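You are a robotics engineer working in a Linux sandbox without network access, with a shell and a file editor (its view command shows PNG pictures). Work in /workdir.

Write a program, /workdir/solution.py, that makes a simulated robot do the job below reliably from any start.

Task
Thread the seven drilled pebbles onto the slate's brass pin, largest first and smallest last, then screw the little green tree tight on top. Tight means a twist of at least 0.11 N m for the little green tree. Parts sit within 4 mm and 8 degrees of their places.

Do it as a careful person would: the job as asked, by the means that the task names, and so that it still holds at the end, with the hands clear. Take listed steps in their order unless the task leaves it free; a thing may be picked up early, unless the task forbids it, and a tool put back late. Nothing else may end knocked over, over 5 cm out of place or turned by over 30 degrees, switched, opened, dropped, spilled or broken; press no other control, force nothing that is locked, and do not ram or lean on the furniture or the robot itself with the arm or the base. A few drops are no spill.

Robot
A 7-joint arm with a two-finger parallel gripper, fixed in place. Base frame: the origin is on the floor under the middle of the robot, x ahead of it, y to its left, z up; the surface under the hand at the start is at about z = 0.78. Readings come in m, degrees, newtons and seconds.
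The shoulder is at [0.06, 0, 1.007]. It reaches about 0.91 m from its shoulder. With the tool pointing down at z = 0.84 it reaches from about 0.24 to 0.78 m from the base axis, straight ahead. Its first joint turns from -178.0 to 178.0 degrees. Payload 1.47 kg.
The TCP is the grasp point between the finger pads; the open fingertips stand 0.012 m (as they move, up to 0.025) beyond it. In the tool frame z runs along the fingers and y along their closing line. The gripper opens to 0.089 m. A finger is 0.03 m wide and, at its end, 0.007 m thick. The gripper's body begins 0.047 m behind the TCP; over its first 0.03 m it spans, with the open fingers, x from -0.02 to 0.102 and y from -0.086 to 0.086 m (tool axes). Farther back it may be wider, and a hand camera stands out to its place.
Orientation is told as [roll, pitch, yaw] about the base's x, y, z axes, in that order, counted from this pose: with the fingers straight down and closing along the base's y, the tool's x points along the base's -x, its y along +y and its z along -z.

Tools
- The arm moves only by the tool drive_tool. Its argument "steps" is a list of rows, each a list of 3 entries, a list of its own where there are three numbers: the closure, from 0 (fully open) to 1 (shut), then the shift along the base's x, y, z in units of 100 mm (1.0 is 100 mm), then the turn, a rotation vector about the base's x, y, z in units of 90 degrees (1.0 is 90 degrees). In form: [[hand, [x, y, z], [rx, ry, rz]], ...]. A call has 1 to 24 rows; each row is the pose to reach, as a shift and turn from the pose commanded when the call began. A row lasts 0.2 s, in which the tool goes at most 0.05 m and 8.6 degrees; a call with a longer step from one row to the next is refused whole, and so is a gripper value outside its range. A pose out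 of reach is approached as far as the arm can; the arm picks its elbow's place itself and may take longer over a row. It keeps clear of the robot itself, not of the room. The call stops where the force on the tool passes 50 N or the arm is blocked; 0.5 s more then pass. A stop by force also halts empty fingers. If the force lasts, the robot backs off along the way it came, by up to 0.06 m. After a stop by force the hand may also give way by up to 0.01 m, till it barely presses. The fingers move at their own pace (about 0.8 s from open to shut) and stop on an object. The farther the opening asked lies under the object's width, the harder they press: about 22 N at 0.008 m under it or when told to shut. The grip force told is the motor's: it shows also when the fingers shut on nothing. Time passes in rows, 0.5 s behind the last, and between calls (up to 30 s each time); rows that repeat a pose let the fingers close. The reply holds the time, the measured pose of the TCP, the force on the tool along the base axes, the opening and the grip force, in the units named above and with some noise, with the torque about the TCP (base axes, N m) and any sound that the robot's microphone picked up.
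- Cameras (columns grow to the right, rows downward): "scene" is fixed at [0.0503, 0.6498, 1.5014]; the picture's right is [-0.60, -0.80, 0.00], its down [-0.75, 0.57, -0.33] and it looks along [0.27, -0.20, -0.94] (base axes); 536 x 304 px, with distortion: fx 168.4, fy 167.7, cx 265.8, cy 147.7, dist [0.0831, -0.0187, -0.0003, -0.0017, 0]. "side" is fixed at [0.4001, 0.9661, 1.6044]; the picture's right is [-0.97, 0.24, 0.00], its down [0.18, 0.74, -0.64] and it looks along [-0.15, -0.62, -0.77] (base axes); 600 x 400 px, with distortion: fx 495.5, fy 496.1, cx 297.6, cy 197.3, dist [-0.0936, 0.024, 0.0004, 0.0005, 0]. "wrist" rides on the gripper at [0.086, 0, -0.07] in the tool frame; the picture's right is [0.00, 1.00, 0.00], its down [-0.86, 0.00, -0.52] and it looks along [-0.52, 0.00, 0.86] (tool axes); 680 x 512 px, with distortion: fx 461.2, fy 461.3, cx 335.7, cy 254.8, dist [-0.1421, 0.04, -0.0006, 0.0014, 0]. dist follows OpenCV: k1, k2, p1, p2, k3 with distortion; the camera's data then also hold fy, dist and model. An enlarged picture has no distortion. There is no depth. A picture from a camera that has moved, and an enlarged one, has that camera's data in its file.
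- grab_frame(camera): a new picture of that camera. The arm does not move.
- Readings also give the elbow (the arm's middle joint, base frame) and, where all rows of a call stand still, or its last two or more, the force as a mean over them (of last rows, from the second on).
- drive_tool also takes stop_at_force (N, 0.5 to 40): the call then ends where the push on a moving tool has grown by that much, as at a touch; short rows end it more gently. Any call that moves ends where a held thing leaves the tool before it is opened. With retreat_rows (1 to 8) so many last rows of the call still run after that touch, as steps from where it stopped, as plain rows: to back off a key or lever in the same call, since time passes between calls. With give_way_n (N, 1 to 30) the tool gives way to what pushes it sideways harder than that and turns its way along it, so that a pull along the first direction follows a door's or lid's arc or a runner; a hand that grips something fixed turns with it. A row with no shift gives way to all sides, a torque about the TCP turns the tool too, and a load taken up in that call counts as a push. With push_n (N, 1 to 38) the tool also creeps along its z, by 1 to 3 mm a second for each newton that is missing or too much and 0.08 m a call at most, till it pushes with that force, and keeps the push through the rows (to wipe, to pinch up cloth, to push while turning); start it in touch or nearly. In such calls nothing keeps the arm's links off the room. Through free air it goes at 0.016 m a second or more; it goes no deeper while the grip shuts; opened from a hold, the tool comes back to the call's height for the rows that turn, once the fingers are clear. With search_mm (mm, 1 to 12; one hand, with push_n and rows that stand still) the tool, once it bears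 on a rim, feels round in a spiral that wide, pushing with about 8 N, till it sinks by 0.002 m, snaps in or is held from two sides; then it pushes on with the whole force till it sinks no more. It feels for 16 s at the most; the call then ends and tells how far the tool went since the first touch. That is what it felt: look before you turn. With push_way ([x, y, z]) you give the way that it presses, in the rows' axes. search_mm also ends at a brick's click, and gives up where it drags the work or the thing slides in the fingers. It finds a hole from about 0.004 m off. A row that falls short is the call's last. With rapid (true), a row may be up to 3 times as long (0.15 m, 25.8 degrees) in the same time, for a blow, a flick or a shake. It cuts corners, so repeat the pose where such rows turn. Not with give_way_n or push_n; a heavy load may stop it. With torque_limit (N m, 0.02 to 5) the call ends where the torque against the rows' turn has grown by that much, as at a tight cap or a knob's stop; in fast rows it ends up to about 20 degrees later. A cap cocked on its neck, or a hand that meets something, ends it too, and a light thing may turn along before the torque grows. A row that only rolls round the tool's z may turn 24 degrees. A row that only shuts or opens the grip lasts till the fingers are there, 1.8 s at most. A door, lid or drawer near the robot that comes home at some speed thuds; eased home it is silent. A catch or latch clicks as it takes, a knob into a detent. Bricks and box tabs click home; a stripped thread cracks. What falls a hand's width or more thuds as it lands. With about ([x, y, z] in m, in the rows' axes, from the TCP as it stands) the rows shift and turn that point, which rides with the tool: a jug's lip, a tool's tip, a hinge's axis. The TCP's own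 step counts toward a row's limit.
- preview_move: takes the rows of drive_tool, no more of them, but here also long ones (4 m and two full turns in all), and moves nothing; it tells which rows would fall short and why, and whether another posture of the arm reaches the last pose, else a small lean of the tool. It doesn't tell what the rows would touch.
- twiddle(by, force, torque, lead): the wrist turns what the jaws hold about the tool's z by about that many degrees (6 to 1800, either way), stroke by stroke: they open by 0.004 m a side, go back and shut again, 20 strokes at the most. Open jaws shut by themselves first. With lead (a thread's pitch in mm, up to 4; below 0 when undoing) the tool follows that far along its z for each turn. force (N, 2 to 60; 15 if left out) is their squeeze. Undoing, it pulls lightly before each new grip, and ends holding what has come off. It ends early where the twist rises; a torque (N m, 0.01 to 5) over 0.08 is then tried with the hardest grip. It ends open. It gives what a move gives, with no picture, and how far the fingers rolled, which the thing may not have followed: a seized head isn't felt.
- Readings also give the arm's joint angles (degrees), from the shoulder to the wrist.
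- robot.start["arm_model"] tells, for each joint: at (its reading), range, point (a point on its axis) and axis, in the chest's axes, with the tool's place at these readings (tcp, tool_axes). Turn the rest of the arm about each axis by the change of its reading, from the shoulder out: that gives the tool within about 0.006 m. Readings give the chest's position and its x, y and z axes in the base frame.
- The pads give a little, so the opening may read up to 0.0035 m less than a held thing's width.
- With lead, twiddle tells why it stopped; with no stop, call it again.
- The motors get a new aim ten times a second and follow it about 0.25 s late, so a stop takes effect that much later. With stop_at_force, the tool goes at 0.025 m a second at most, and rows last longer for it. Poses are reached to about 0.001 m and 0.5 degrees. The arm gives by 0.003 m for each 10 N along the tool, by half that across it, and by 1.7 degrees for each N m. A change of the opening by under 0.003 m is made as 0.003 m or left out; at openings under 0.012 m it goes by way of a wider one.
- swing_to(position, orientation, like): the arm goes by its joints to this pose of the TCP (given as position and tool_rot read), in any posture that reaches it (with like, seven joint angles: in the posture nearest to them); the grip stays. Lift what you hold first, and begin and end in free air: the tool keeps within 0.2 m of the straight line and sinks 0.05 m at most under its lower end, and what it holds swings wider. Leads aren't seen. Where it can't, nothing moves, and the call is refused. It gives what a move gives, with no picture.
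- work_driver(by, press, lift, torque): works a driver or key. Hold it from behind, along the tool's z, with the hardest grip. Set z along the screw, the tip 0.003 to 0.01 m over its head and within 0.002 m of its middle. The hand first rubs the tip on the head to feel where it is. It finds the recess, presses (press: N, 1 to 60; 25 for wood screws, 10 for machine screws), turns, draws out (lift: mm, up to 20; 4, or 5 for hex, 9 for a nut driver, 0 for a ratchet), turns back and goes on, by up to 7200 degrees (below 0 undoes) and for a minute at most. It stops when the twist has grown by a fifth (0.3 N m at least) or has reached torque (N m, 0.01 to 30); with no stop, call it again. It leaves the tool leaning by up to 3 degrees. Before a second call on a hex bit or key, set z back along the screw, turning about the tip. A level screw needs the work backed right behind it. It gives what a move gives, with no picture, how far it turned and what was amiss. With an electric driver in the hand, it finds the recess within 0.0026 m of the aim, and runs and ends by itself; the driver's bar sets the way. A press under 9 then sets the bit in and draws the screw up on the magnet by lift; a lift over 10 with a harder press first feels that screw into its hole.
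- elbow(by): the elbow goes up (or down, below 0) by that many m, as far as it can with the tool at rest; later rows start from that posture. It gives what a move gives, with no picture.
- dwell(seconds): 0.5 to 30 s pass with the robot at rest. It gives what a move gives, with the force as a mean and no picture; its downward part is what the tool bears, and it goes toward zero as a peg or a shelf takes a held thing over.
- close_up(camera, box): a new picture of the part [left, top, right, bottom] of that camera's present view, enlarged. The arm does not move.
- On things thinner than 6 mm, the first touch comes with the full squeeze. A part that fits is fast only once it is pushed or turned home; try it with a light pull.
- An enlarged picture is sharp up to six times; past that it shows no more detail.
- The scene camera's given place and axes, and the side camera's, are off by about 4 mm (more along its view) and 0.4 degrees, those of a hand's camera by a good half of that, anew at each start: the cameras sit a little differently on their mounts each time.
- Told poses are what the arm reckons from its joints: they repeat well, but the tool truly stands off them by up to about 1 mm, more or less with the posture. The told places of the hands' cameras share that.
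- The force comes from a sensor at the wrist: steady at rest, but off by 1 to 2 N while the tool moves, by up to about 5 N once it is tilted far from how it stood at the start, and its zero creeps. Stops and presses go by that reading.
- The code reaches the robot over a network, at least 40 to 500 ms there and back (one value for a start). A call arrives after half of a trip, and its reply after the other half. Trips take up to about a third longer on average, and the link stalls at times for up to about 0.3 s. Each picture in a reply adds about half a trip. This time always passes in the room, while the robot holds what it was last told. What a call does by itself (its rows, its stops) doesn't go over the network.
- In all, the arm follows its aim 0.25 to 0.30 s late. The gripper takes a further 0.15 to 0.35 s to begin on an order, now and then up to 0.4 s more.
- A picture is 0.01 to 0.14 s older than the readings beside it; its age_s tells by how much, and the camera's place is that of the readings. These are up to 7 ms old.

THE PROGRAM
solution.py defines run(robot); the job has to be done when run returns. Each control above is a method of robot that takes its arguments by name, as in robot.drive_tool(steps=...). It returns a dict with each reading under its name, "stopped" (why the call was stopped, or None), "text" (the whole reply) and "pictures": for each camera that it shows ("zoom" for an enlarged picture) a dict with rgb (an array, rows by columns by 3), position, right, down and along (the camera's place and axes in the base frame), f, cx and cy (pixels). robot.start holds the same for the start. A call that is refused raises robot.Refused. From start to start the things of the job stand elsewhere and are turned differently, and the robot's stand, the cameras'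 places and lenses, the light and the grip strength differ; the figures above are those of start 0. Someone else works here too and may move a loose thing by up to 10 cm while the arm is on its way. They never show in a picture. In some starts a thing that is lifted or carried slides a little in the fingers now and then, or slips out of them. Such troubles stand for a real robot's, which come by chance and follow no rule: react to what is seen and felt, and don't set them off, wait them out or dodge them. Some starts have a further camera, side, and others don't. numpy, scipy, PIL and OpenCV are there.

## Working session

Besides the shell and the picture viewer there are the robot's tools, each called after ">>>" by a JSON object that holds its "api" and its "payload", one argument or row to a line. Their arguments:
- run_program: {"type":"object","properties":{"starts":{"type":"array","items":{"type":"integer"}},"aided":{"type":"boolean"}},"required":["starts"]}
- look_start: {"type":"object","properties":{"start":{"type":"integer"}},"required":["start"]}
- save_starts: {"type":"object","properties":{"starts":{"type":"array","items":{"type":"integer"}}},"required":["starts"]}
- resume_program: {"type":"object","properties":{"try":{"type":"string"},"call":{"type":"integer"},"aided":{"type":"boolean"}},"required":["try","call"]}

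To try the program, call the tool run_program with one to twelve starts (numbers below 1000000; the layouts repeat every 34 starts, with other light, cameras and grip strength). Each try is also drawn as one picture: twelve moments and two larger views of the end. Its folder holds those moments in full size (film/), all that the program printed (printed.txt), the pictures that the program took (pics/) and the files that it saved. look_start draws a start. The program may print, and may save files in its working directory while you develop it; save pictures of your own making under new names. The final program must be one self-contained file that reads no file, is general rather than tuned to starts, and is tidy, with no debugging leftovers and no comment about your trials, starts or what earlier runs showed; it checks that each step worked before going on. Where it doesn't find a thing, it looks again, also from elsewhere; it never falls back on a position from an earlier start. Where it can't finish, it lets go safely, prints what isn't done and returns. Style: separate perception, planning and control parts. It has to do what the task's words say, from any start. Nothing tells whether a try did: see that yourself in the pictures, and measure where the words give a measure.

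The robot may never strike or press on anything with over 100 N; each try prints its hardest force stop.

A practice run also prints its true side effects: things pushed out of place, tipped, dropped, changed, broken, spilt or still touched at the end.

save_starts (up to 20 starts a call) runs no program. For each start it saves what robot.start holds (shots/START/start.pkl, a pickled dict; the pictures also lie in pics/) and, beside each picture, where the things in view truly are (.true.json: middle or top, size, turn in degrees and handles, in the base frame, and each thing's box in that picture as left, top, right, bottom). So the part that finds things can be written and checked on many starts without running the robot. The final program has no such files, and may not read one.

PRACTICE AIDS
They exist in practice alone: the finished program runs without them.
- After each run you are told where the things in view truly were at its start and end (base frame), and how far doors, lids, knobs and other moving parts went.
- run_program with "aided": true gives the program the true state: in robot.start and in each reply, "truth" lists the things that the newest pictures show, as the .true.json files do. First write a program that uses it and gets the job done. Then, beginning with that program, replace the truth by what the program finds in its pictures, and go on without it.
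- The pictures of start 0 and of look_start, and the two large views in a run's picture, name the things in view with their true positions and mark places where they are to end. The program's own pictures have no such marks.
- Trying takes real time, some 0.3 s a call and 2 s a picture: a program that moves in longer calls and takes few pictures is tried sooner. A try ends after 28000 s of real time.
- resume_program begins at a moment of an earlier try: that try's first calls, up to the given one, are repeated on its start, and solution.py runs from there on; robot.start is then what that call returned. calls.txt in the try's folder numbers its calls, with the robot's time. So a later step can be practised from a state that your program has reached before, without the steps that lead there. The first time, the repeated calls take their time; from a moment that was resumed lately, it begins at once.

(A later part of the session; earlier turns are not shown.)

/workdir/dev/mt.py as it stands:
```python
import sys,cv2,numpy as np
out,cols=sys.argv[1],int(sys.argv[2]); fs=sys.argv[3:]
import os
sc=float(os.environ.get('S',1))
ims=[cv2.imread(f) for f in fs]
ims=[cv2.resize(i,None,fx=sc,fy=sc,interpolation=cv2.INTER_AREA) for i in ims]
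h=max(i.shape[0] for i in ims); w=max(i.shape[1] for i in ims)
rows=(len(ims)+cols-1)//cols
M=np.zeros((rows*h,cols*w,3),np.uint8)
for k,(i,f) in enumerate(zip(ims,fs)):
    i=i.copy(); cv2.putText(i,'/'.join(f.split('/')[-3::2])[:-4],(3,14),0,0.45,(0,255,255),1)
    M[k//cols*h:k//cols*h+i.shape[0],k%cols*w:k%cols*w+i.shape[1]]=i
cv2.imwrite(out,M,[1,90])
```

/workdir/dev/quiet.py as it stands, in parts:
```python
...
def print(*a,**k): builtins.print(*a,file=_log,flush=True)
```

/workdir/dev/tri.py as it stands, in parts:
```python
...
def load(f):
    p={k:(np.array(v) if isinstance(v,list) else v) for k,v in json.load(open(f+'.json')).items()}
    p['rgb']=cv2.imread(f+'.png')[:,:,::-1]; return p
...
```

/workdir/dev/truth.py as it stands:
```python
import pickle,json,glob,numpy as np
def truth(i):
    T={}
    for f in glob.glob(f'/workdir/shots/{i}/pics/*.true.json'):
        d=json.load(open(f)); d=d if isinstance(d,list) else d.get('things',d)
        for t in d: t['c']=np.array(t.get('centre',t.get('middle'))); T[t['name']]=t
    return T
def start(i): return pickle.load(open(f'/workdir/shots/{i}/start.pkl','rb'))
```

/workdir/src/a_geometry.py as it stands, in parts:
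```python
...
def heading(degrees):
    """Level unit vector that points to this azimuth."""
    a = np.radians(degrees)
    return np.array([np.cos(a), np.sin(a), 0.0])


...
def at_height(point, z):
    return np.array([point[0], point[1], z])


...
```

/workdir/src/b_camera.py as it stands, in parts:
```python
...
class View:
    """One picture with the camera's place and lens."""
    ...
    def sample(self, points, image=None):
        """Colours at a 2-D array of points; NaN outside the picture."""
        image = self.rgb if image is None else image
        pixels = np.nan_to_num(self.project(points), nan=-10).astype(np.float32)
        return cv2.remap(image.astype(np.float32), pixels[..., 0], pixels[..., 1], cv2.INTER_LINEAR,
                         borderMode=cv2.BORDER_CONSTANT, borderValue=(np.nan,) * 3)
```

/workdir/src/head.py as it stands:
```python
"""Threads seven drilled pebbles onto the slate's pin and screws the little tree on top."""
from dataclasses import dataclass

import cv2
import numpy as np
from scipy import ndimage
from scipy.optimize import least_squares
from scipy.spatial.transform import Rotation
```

```bash
cd /workdir; python3 - <<'E'
import pickle,numpy as np
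for s in (2,5,6,8):
    D=pickle.load(open(f'runs/018_start{s}/data.pkl','rb'))
    print(s,[(d['tag'][:3],[t['centre'][:2] for t in d['truth'] if 'slate' in t['name']]) for d in D['data'] if d['tag'] in('pin','slate','pebble') and any('slate' in t['name'] for t in d['truth'])])
E
for s in 11 19 24 31 33; do echo == $s; tail -3 runs/018_start$s/log.txt | sed 's/F \[.*q \[/q [/' | cut -c1-170; done; echo; sed -n 13,26p runs/018_start19/log.txt | sed 's/M \[.*q \[/q [/' | cut -c1-170
```

```text
2 [('pin', [[0.284, 0.457]]), ('sla', [[0.284, 0.457]]), ('pin', [[0.284, 0.457]]), ('pin', [[0.284, 0.457]]), ('pin', [[0.284, 0.457]]), ('pin', [[0.269, 0.449]]), ('pin', [[0.269, 0.449]]), ('peb', [[0.269, 0.449]]), ('peb', [[0.269, 0.449]]), ('peb', [[0.269, 0.449]]), ('peb', [[0.269, 0.449]]), ('peb', [[0.269, 0.449]]), ('peb', [[0.269, 0.449]]), ('peb', [[0.269, 0.449]])]
5 [('pin', [[0.528, 0.413]]), ('sla', [[0.528, 0.413]]), ('pin', [[0.528, 0.413]]), ('pin', [[0.528, 0.413]]), ('pin', [[0.528, 0.413]]), ('pin', [[0.515, 0.411]]), ('pin', [[0.515, 0.411]]), ('peb', [[0.515, 0.411]]), ('peb', [[0.515, 0.411]]), ('peb', [[0.515, 0.411]]), ('peb', [[0.515, 0.411]]), ('peb', [[0.515, 0.411]]), ('peb', [[0.515, 0.411]]), ('peb', [[0.515, 0.411]])]
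6 [('pin', [[0.467, 0.531]]), ('sla', [[0.467, 0.531]]), ('pin', [[0.467, 0.531]]), ('pin', [[0.467, 0.531]]), ('pin', [[0.467, 0.531]]), ('pin', [[0.466, 0.531]]), ('pin', [[0.466, 0.531]]), ('peb', [[0.466, 0.531]]), ('peb', [[0.466, 0.531]]), ('peb', [[0.466, 0.531]]), ('peb', [[0.466, 0.531]]), ('peb', [[0.466, 0.531]]), ('peb', [[0.466, 0.531]])]
8 [('pin', [[0.436, 0.574]]), ('sla', [[0.436, 0.574]]), ('pin', [[0.436, 0.574]]), ('pin', [[0.436, 0.574]]), ('pin', [[0.436, 0.574]]), ('pin', [[0.435, 0.573]]), ('pin', [[0.435, 0.573]]), ('peb', [[0.435, 0.573]]), ('peb', [[0.435, 0.573]]), ('peb', [[0.435, 0.573]]), ('peb', [[0.435, 0.573]]), ('peb', [[0.435, 0.573]]), ('peb', [[0.435, 0.573]]), ('peb', [[0.435, 0.573]])]
== 11
line t 51.6 [0.1035, 0.609, 0.8759] [0.2, 49.1, 167.3] q [102.9, 49.6, -1.6, 67.4, -42.2, 88.8, 125.4] 
line t 53.6 [0.103, 0.6098, 1.0301] [0.2, 48.9, 167.4] q [104.6, 45.2, -3.0, 51.4, -42.5, 104.0, 111.9] 
like [  60.   49.    1.   66.   27.  106. -146.]
== 19
line t 57.1 [0.2848, 0.3823, 0.877] [0.0, 49.1, -79.9] q [20.2, -5.9, 27.7, 148.7, 90.1, 38.9, -128.3] 
line t 60.0 [0.2848, 0.3821, 1.0301] [0.0, 49.1, -80.0] q [18.8, -26.8, 22.5, 143.0, 68.8, 55.0, -98.0] 
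like [111.  52.  -2.  63. -40.  92. 126.]
== 24
like [ 45.  32.   3.  85.  56.  47. -91.]
swing t 20.5 [0.4563, 0.595, 0.975] [-0.1, 49.0, -76.3] q [44.2, 32.3, 4.2, 85.2, 55.8, 46.6, -91.0] 
like [ 70.  26.  -3.  95. -59.  43.  93.]
== 31
line t 79.8 [0.4607, 0.3055, 0.876] [0.0, 49.0, -70.9] q [28.0, 16.3, -9.2, 121.2, 61.7, 62.9, -130.3] 
line t 82.1 [0.4605, 0.3054, 1.0299] [0.0, 48.9, -70.9] q [26.9, 2.9, -9.5, 113.7, 52.0, 74.3, -111.7] 
like [ 77.  36.  -1.  88. -25.  99. 152.]
== 33
line t 53.8 [0.3044, 0.8078, 0.8762] [-0.3, 48.9, -119.1] q [77.6, 60.7, -8.2, 61.2, -23.0, 11.6, 36.4] 
line t 56.4 [0.3054, 0.8073, 1.0303] [-0.3, 48.9, -119.2] q [74.8, 50.9, -0.9, 53.5, -19.5, 29.0, 26.7] 
like [108.  41. -23. 101.  64.  -9. -36.]

like [14. 18.  0. 85.  0. 46. -0.]
swing t 18.8 [0.7229, 0.1642, 1.0945] [0.2, 31.0, -166.1] F [1.1, -2.8, 0.7] q [14.6, 17.8, -0.8, 85.5, -0.1, 45.7, 0.2] 
like [ 14. -30.  -0. 136.   0.  43.  -0.]
swing t 21.5 [0.4904, 0.1067, 1.0953] [-0.1, 31.0, -166.3] F [1.0, -2.7, 0.7] q [14.3, -29.6, -0.3, 135.6, -0.3, 43.1, 0.5] 
like [ 91. -21.  -0. 131.  -7.  39.  13.]
swing t 24.5 [0.0643, 0.4867, 1.0803] [-0.1, 31.0, -97.7] F [1.5, -2.5, -0.1] q [87.9, -20.4, 2.6, 130.7, -5.2, 39.0, 11.4] 
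like [ 70.  -7.   1. 125.  21.  53. -68.]
swing t 29.1 [0.163, 0.4687, 0.9896] [0.0, 20.2, -52.8] F [0.4, -0.2, -0.3] q [70.3, -6.9, 0.8, 125.0, 21.3, 52.3, -67.8] 
like [  73.  -10.    1.  139.   69.   40. -105.]
swing t 31.6 [0.0988, 0.4868, 0.9741] [-0.2, 48.9, -52.7] F [0.8, -0.6, -1.3] q [71.3, -10.0, 2.8, 138.7, 69.4, 40.7, -104.7] 
like [  65.    2.    2.  125.   66.   46. -106.]
swing t 33.6 [0.1631, 0.5353, 0.9752] [-0.2, 48.8, -52.8] F [1.0, -1.2, -1.1] q [67.4, 2.4, -0.3, 124.7, 65.3, 46.1, -105.5] 
like [ 96.  -4.  -1. 132. -68.  43. 106.]
swing t 39.3 [0.1268, 0.5113, 0.9742] [0.2, 48.7, -142.6] F [2.0, -4.8, 0.3] q [88.0, -3.9, 6.1, 132.1, -66.8, 42.8, 105.1] 
```

View /workdir/runs/018_start19/film.png

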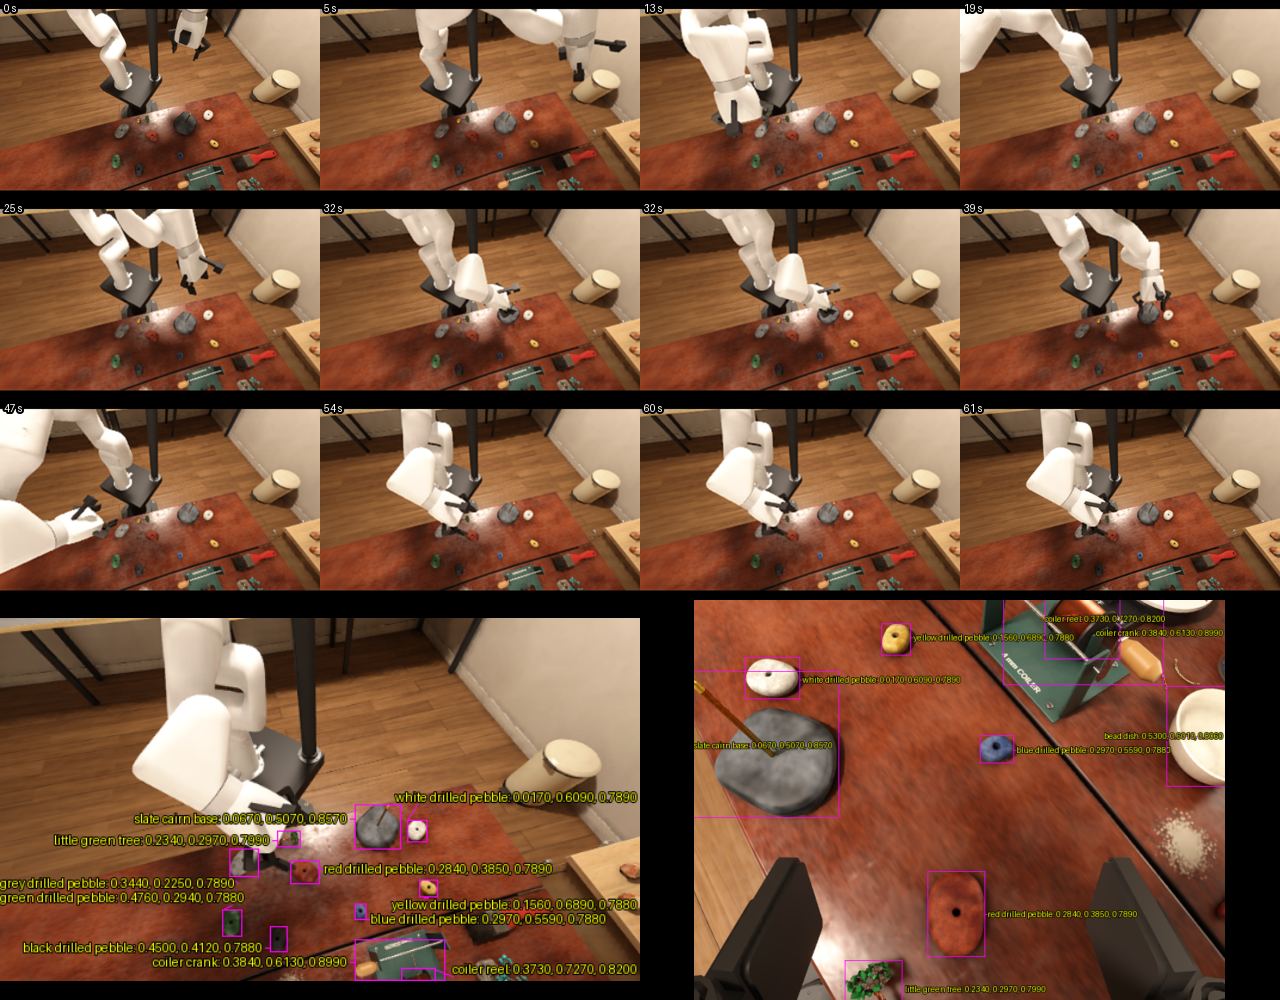

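```bash
cd /workdir; cat > dev/data.py <<'E'
import pickle,glob,json,os,re,numpy as np,cv2
from truth import truth,start
def loadpic(f):
    d=json.load(open(f[:-4]+'.json')); p={k:(np.array(v) if isinstance(v,list) else v) for k,v in d.items()}
    p['rgb']=cv2.imread(f)[...,::-1].copy(); return p
def runs(pat='01[78]'):
    for d in sorted(glob.glob(f'/workdir/runs/{pat}_start*')):
        yield d,int(d.split('start')[-1])
def pics(d,kind):
    return [f for f in sorted(glob.glob(f'{d}/pics/*_{kind}.png')) if '/000_' not in f]
E
cat runs/018_start11/pics/002_wrist.json; python3 - <<'E'
import sys; sys.path.insert(0,'dev')
from data import *
fs=[]
for d,s in runs():
    w=pics(d,'wrist'); fs.append(w[3] if s%2 else w[2])
os.system('S=0.7 python3 dev/mt.py dev/a.jpg 4 '+' '.join(fs))
E
```

```text
{"position": [-0.0165, 0.4736, 1.2007], "right": [0.9865, 0.1641, -0.0024], "down": [0.1641, -0.9865, 0.0039], "along": [-0.0017, -0.0042, -1.0], "f": 461.2, "cx": 335.7, "cy": 254.8, "fy": 461.3, "dist": [-0.1421, 0.04, -0.0006, 0.0014, 0], "model": "radial", "age_s": 0.123}
```

View /workdir/dev/a.jpg

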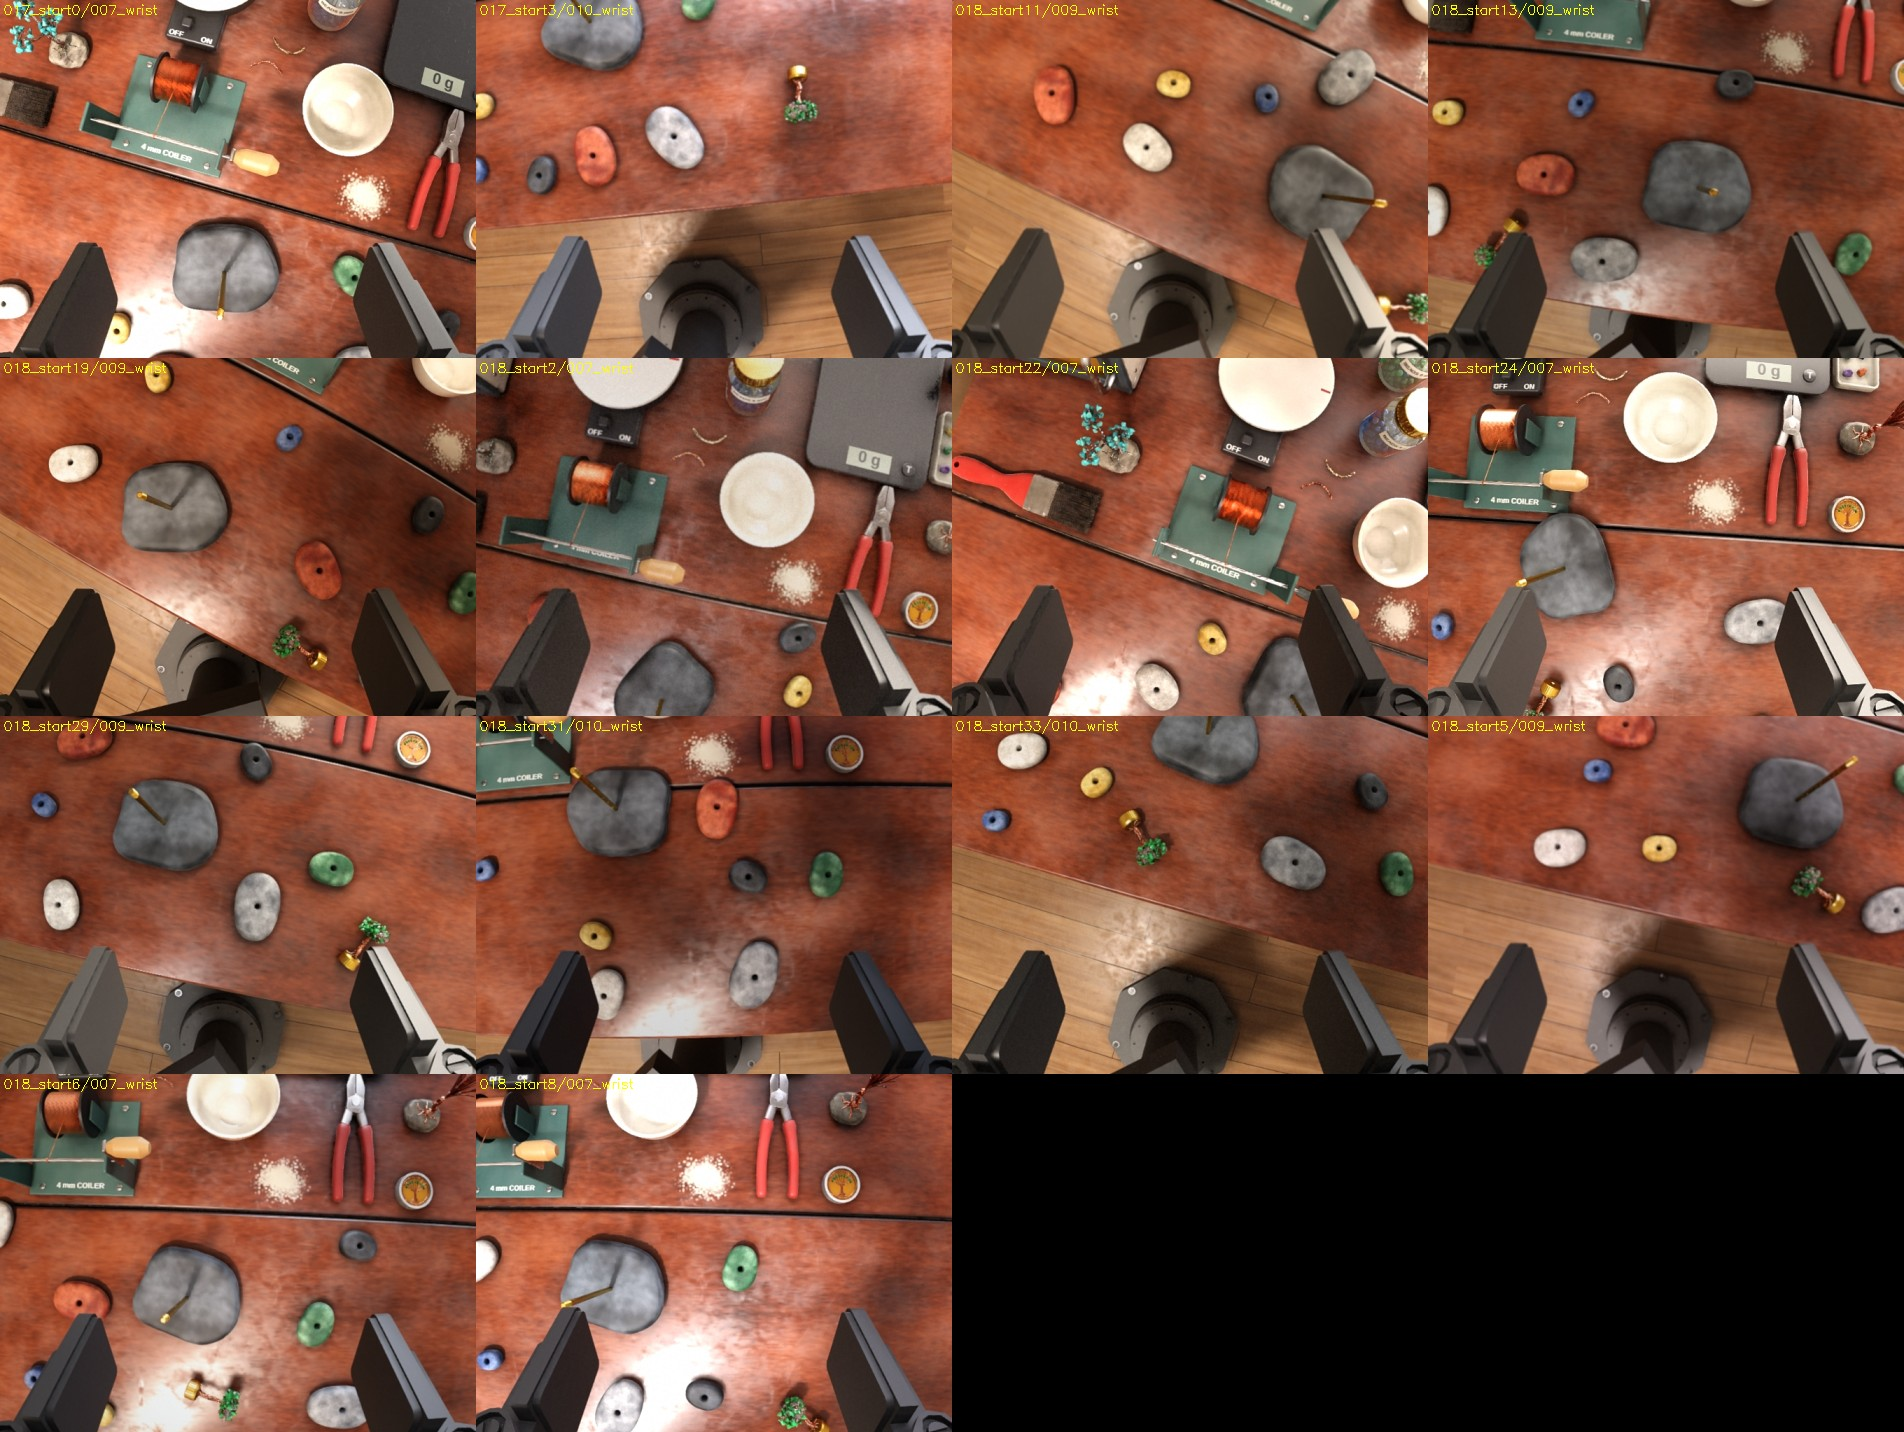

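```bash
cd /workdir; cat > dev/lib.py <<'E'
import sys,glob; sys.path.insert(0,'/workdir/dev')
from data import *
for f in ['/workdir/src/head.py']+sorted(glob.glob('/workdir/src/[a-z]_*.py')): exec(compile(open(f).read(),f,'exec'))
np.set_printoptions(precision=3,suppress=True,linewidth=200)
def tile(ims,cols,out='/workdir/dev/a.jpg'):
    h=max(i.shape[0] for i in ims); w=max(i.shape[1] for i in ims); rows=-(-len(ims)//cols)
    M=np.zeros((rows*h,cols*w,3),np.uint8)
    for n,i in enumerate(ims):
        i=np.nan_to_num(i).clip(0,255).astype(np.uint8)
        if i.ndim==2: i=np.dstack([i]*3)
        M[n//cols*h:n//cols*h+i.shape[0],n%cols*w:n%cols*w+i.shape[1]]=i
    cv2.imwrite(out,M[...,::-1],[1,92])
E
python3 - <<'E'
exec(open('/workdir/dev/lib.py').read())
import collections
C=collections.defaultdict(list); ims=[]; tr=[]
for d,s in runs():
    if not os.path.exists(d+'/data.pkl'): continue
    D=pickle.load(open(d+'/data.pkl','rb')); T=D['truth']
    for e in D['data']:
        if e['tag'] not in('pebble','tree'): continue
        t=T[e['name']]; c=np.array(t['centre']); v=View(e['pic']); g=np.arange(-110,110)*0.0005
        P=c+g[None,:,None]*heading(t['yaw'])+g[:,None,None]*heading(t['yaw']-90)
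        im=v.sample(P)
        if e['tag']=='tree':
            g=np.arange(-200,200)*0.00025; tr.append(v.sample(at_height(c,0.793)+g[None,:,None]*heading(t['yaw'])+g[140:260,None,None]*2*0+np.arange(-130,130)[:,None,None]*0.00025*heading(t['yaw']-90))); continue
        ims.append(im[30:190])
        r=np.hypot(g[None]/t['size'][0],g[:,None]/t['size'][1])*2; m=(r<0.8)&(np.hypot(g[None],g[:,None])>0.006)
        L=np.log(im[m]+8); C[e['name']].append(np.r_[np.nanmedian(L[:,0]-L[:,1]),np.nanmedian(L[:,2]-L[:,1]),np.nanmedian(L[:,1])])
        L=np.log(im[r>1.4]+8); C['bench'].append(np.r_[np.nanmedian(L[:,0]-L[:,1]),np.nanmedian(L[:,2]-L[:,1]),np.nanmedian(L[:,1])])
for k,v in C.items(): print(k,np.min(v,0),np.median(v,0),np.max(v,0))
tile(ims,8); tile(tr,3,'/workdir/dev/b.jpg')
E
```

```text
Traceback (most recent call last):
  File "<stdin>", line 13, in <module>
ValueError: operands could not be broadcast together with shapes (120,400,3) (260,1,3) 
```

View /workdir/dev/a.jpg

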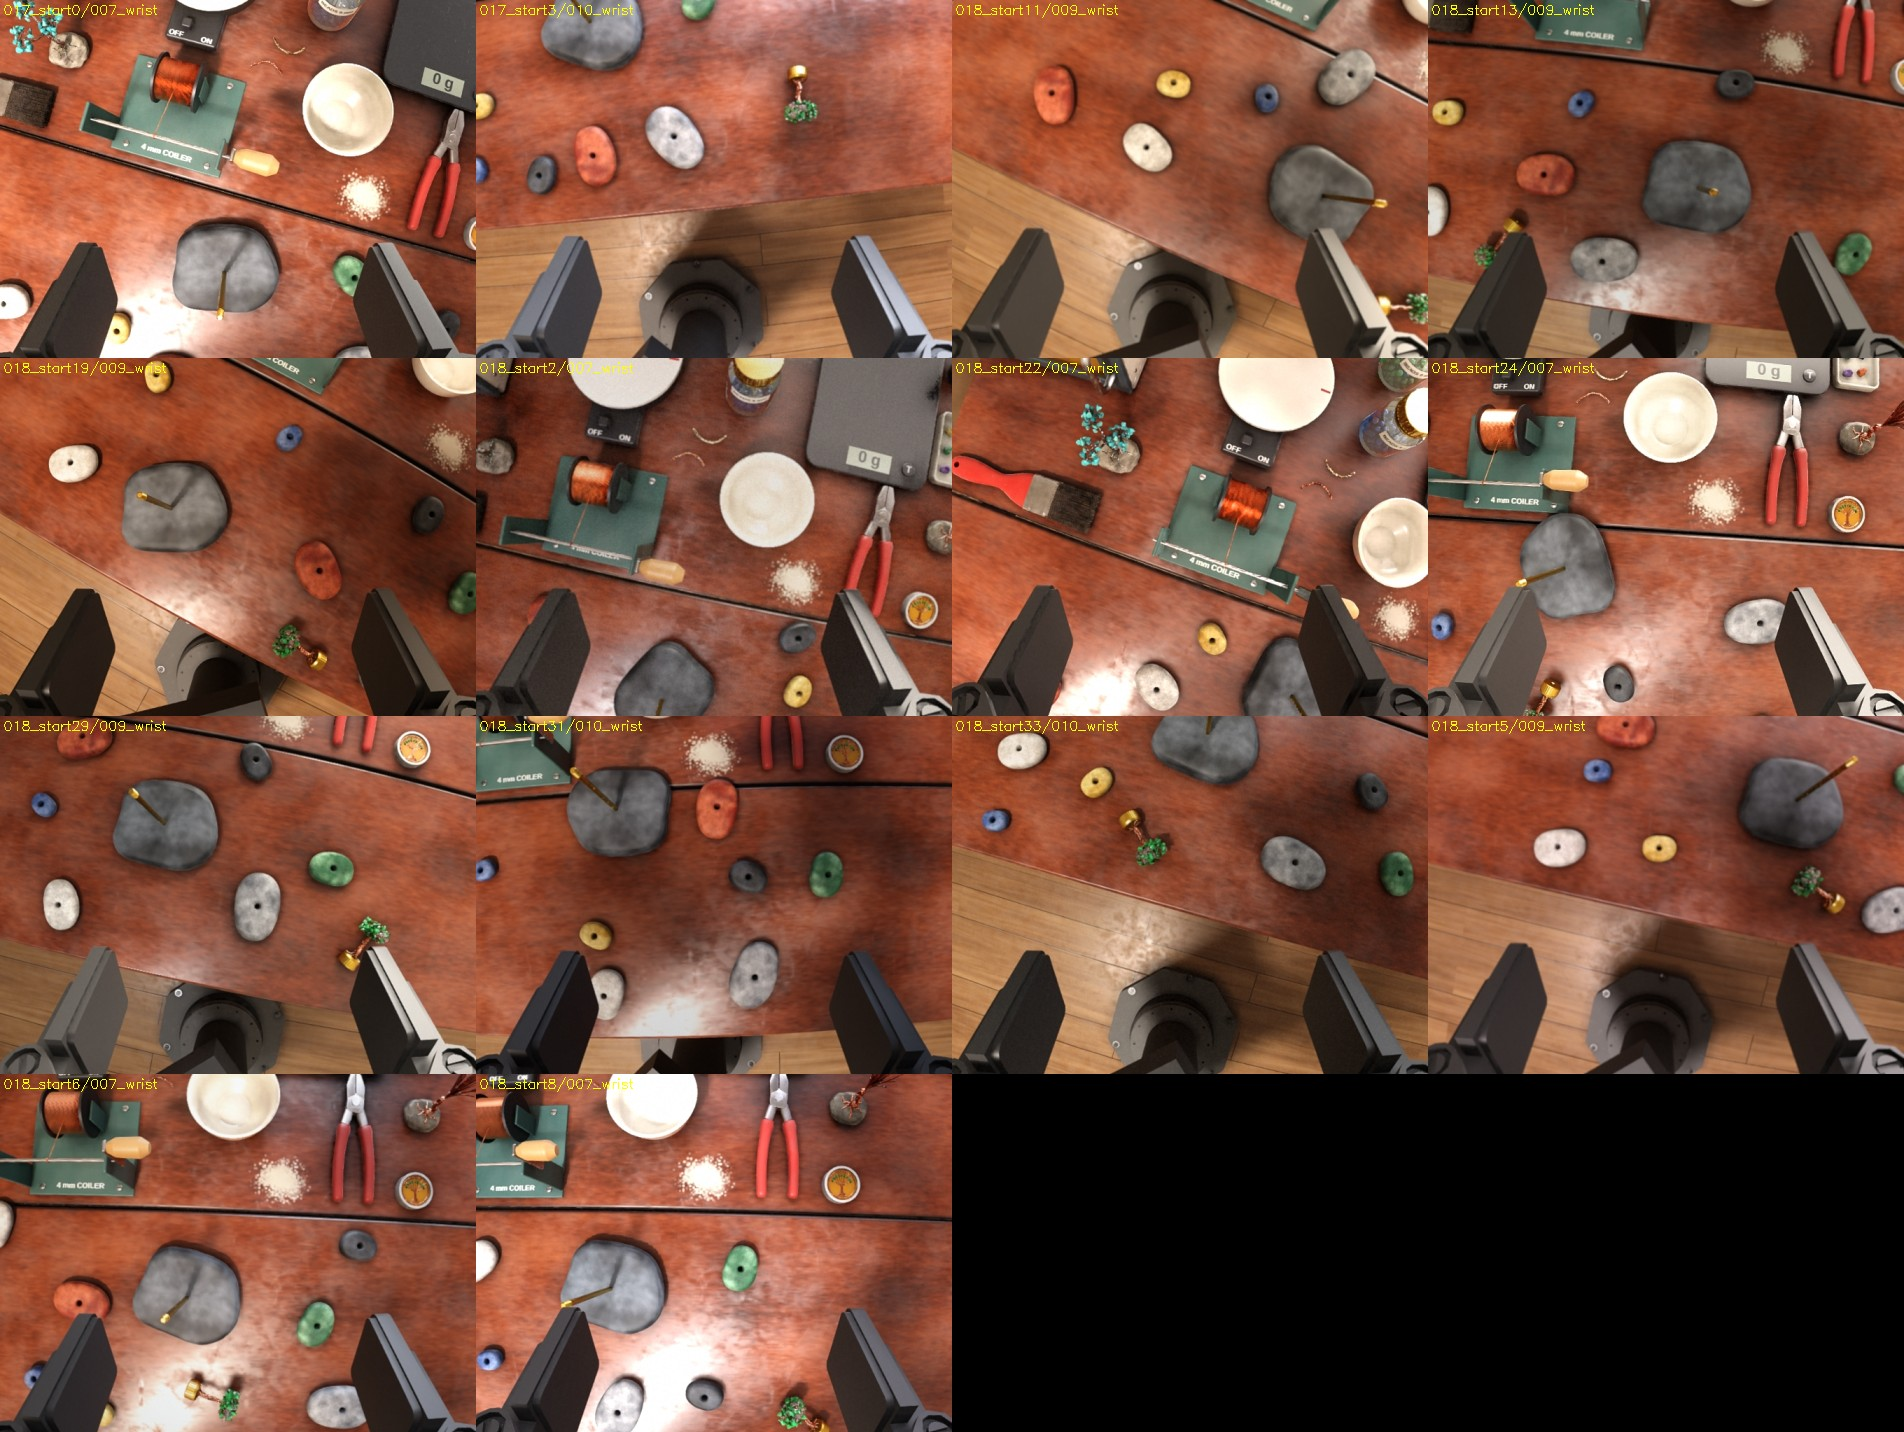

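View /workdir/dev/b.jpg

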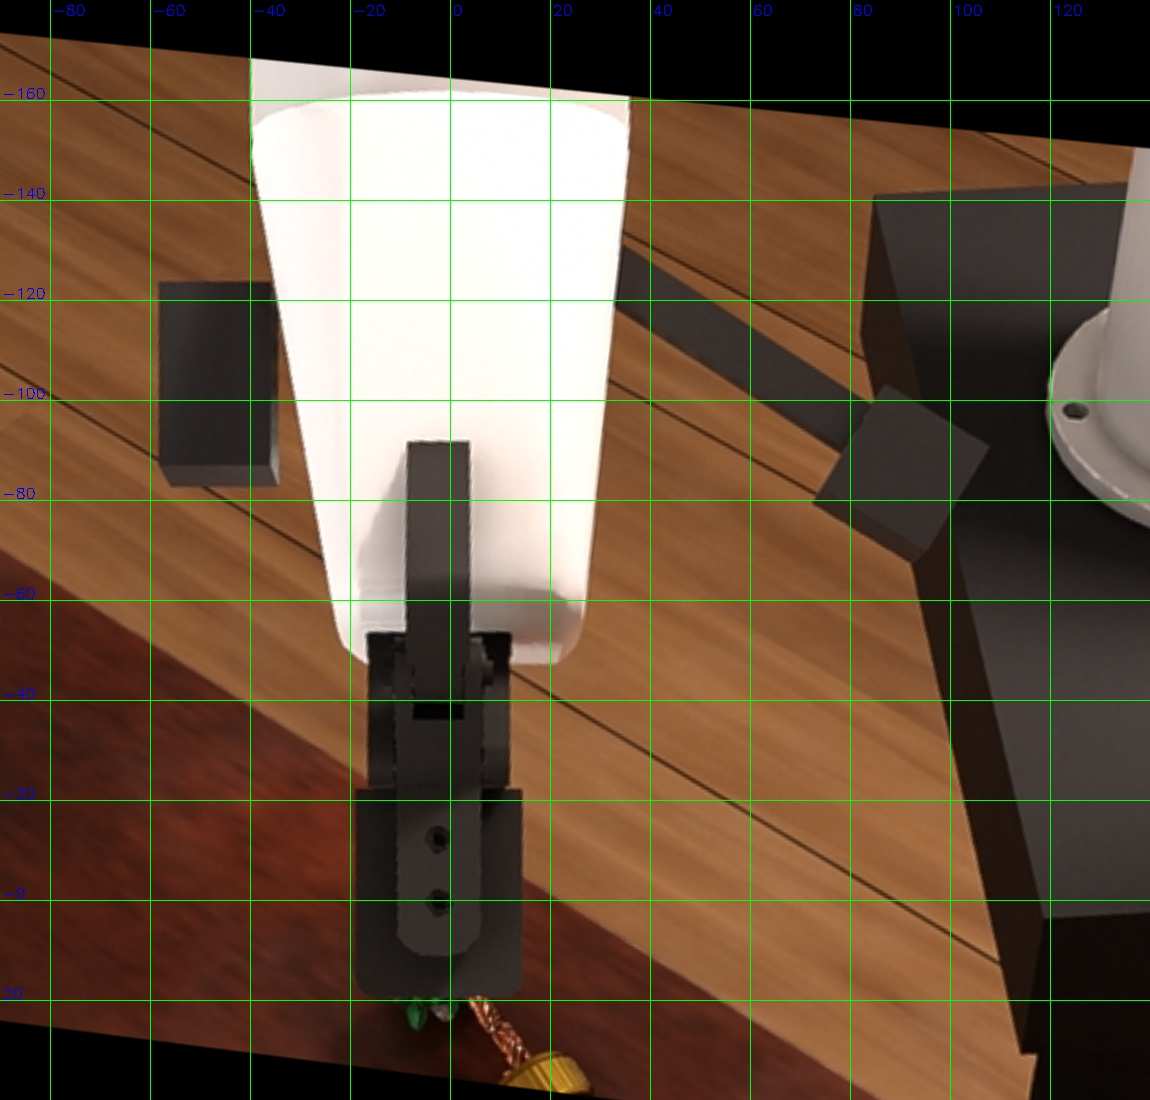

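```bash
cd /workdir; python3 - <<'E'
exec(open('/workdir/dev/lib.py').read())
import collections
C=collections.defaultdict(list); ims=[]; tr=[]
for d,s in runs():
    if not os.path.exists(d+'/data.pkl'): continue
    D=pickle.load(open(d+'/data.pkl','rb')); T=D['truth']
    for e in D['data']:
        if e['tag'] not in('pebble','tree'): continue
        t=T[e['name']]; c=np.array(t['centre']); v=View(e['pic']); g=np.arange(-110,110)*0.0005
        P=c+g[None,:,None]*heading(t['yaw'])+g[:,None,None]*heading(t['yaw']-90)
        im=v.sample(P)
        if e['tag']=='tree':
            g=np.arange(-200,200)*0.00025; tr.append(v.sample(at_height(c,0.793)+g[None,:,None]*heading(t['yaw'])+np.arange(-130,130)[:,None,None]*0.00025*heading(t['yaw']-90))); continue
        ims.append(im[40:180])
        r=np.hypot(g[None]/t['size'][0],g[:,None]/t['size'][1])*2; m=(r<0.8)&(np.hypot(g[None],g[:,None])>0.006)
        L=np.log(im[m]+8); C[e['name']].append(np.r_[np.nanmedian(L[:,0]-L[:,1]),np.nanmedian(L[:,2]-L[:,1]),np.nanmedian(L[:,1])])
        L=np.log(im[r>1.4]+8); C['bench'].append(np.r_[np.nanmedian(L[:,0]-L[:,1]),np.nanmedian(L[:,2]-L[:,1]),np.nanmedian(L[:,1])])
for k,v in C.items(): print(k,np.min(v,0),np.median(v,0),np.max(v,0))
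tile(ims,7); tile(tr,3,'/workdir/dev/b.jpg')
E
```

```text
grey drilled pebble [ 0.016 -0.084  4.831] [ 0.057 -0.031  4.998] [0.076 0.038 5.354]
bench [ 0.514 -0.406  3.903] [ 0.604 -0.281  4.255] [ 0.696 -0.199  4.754]
red drilled pebble [ 0.665 -0.421  3.995] [ 0.793 -0.328  4.238] [ 0.856 -0.239  4.807]
white drilled pebble [ 0.    -0.152  5.057] [ 0.081 -0.077  5.156] [ 0.108 -0.002  5.57 ]
green drilled pebble [-0.377 -0.397  4.627] [-0.321 -0.334  4.821] [-0.269 -0.241  4.878]
black drilled pebble [ 0.013 -0.061  3.989] [ 0.052 -0.013  4.327] [0.073 0.06  4.646]
yellow drilled pebble [ 0.202 -0.689  4.776] [ 0.228 -0.613  4.909] [ 0.28  -0.545  5.188]
blue drilled pebble [-0.14   0.247  4.183] [-0.105  0.301  4.363] [-0.085  0.354  4.561]
```

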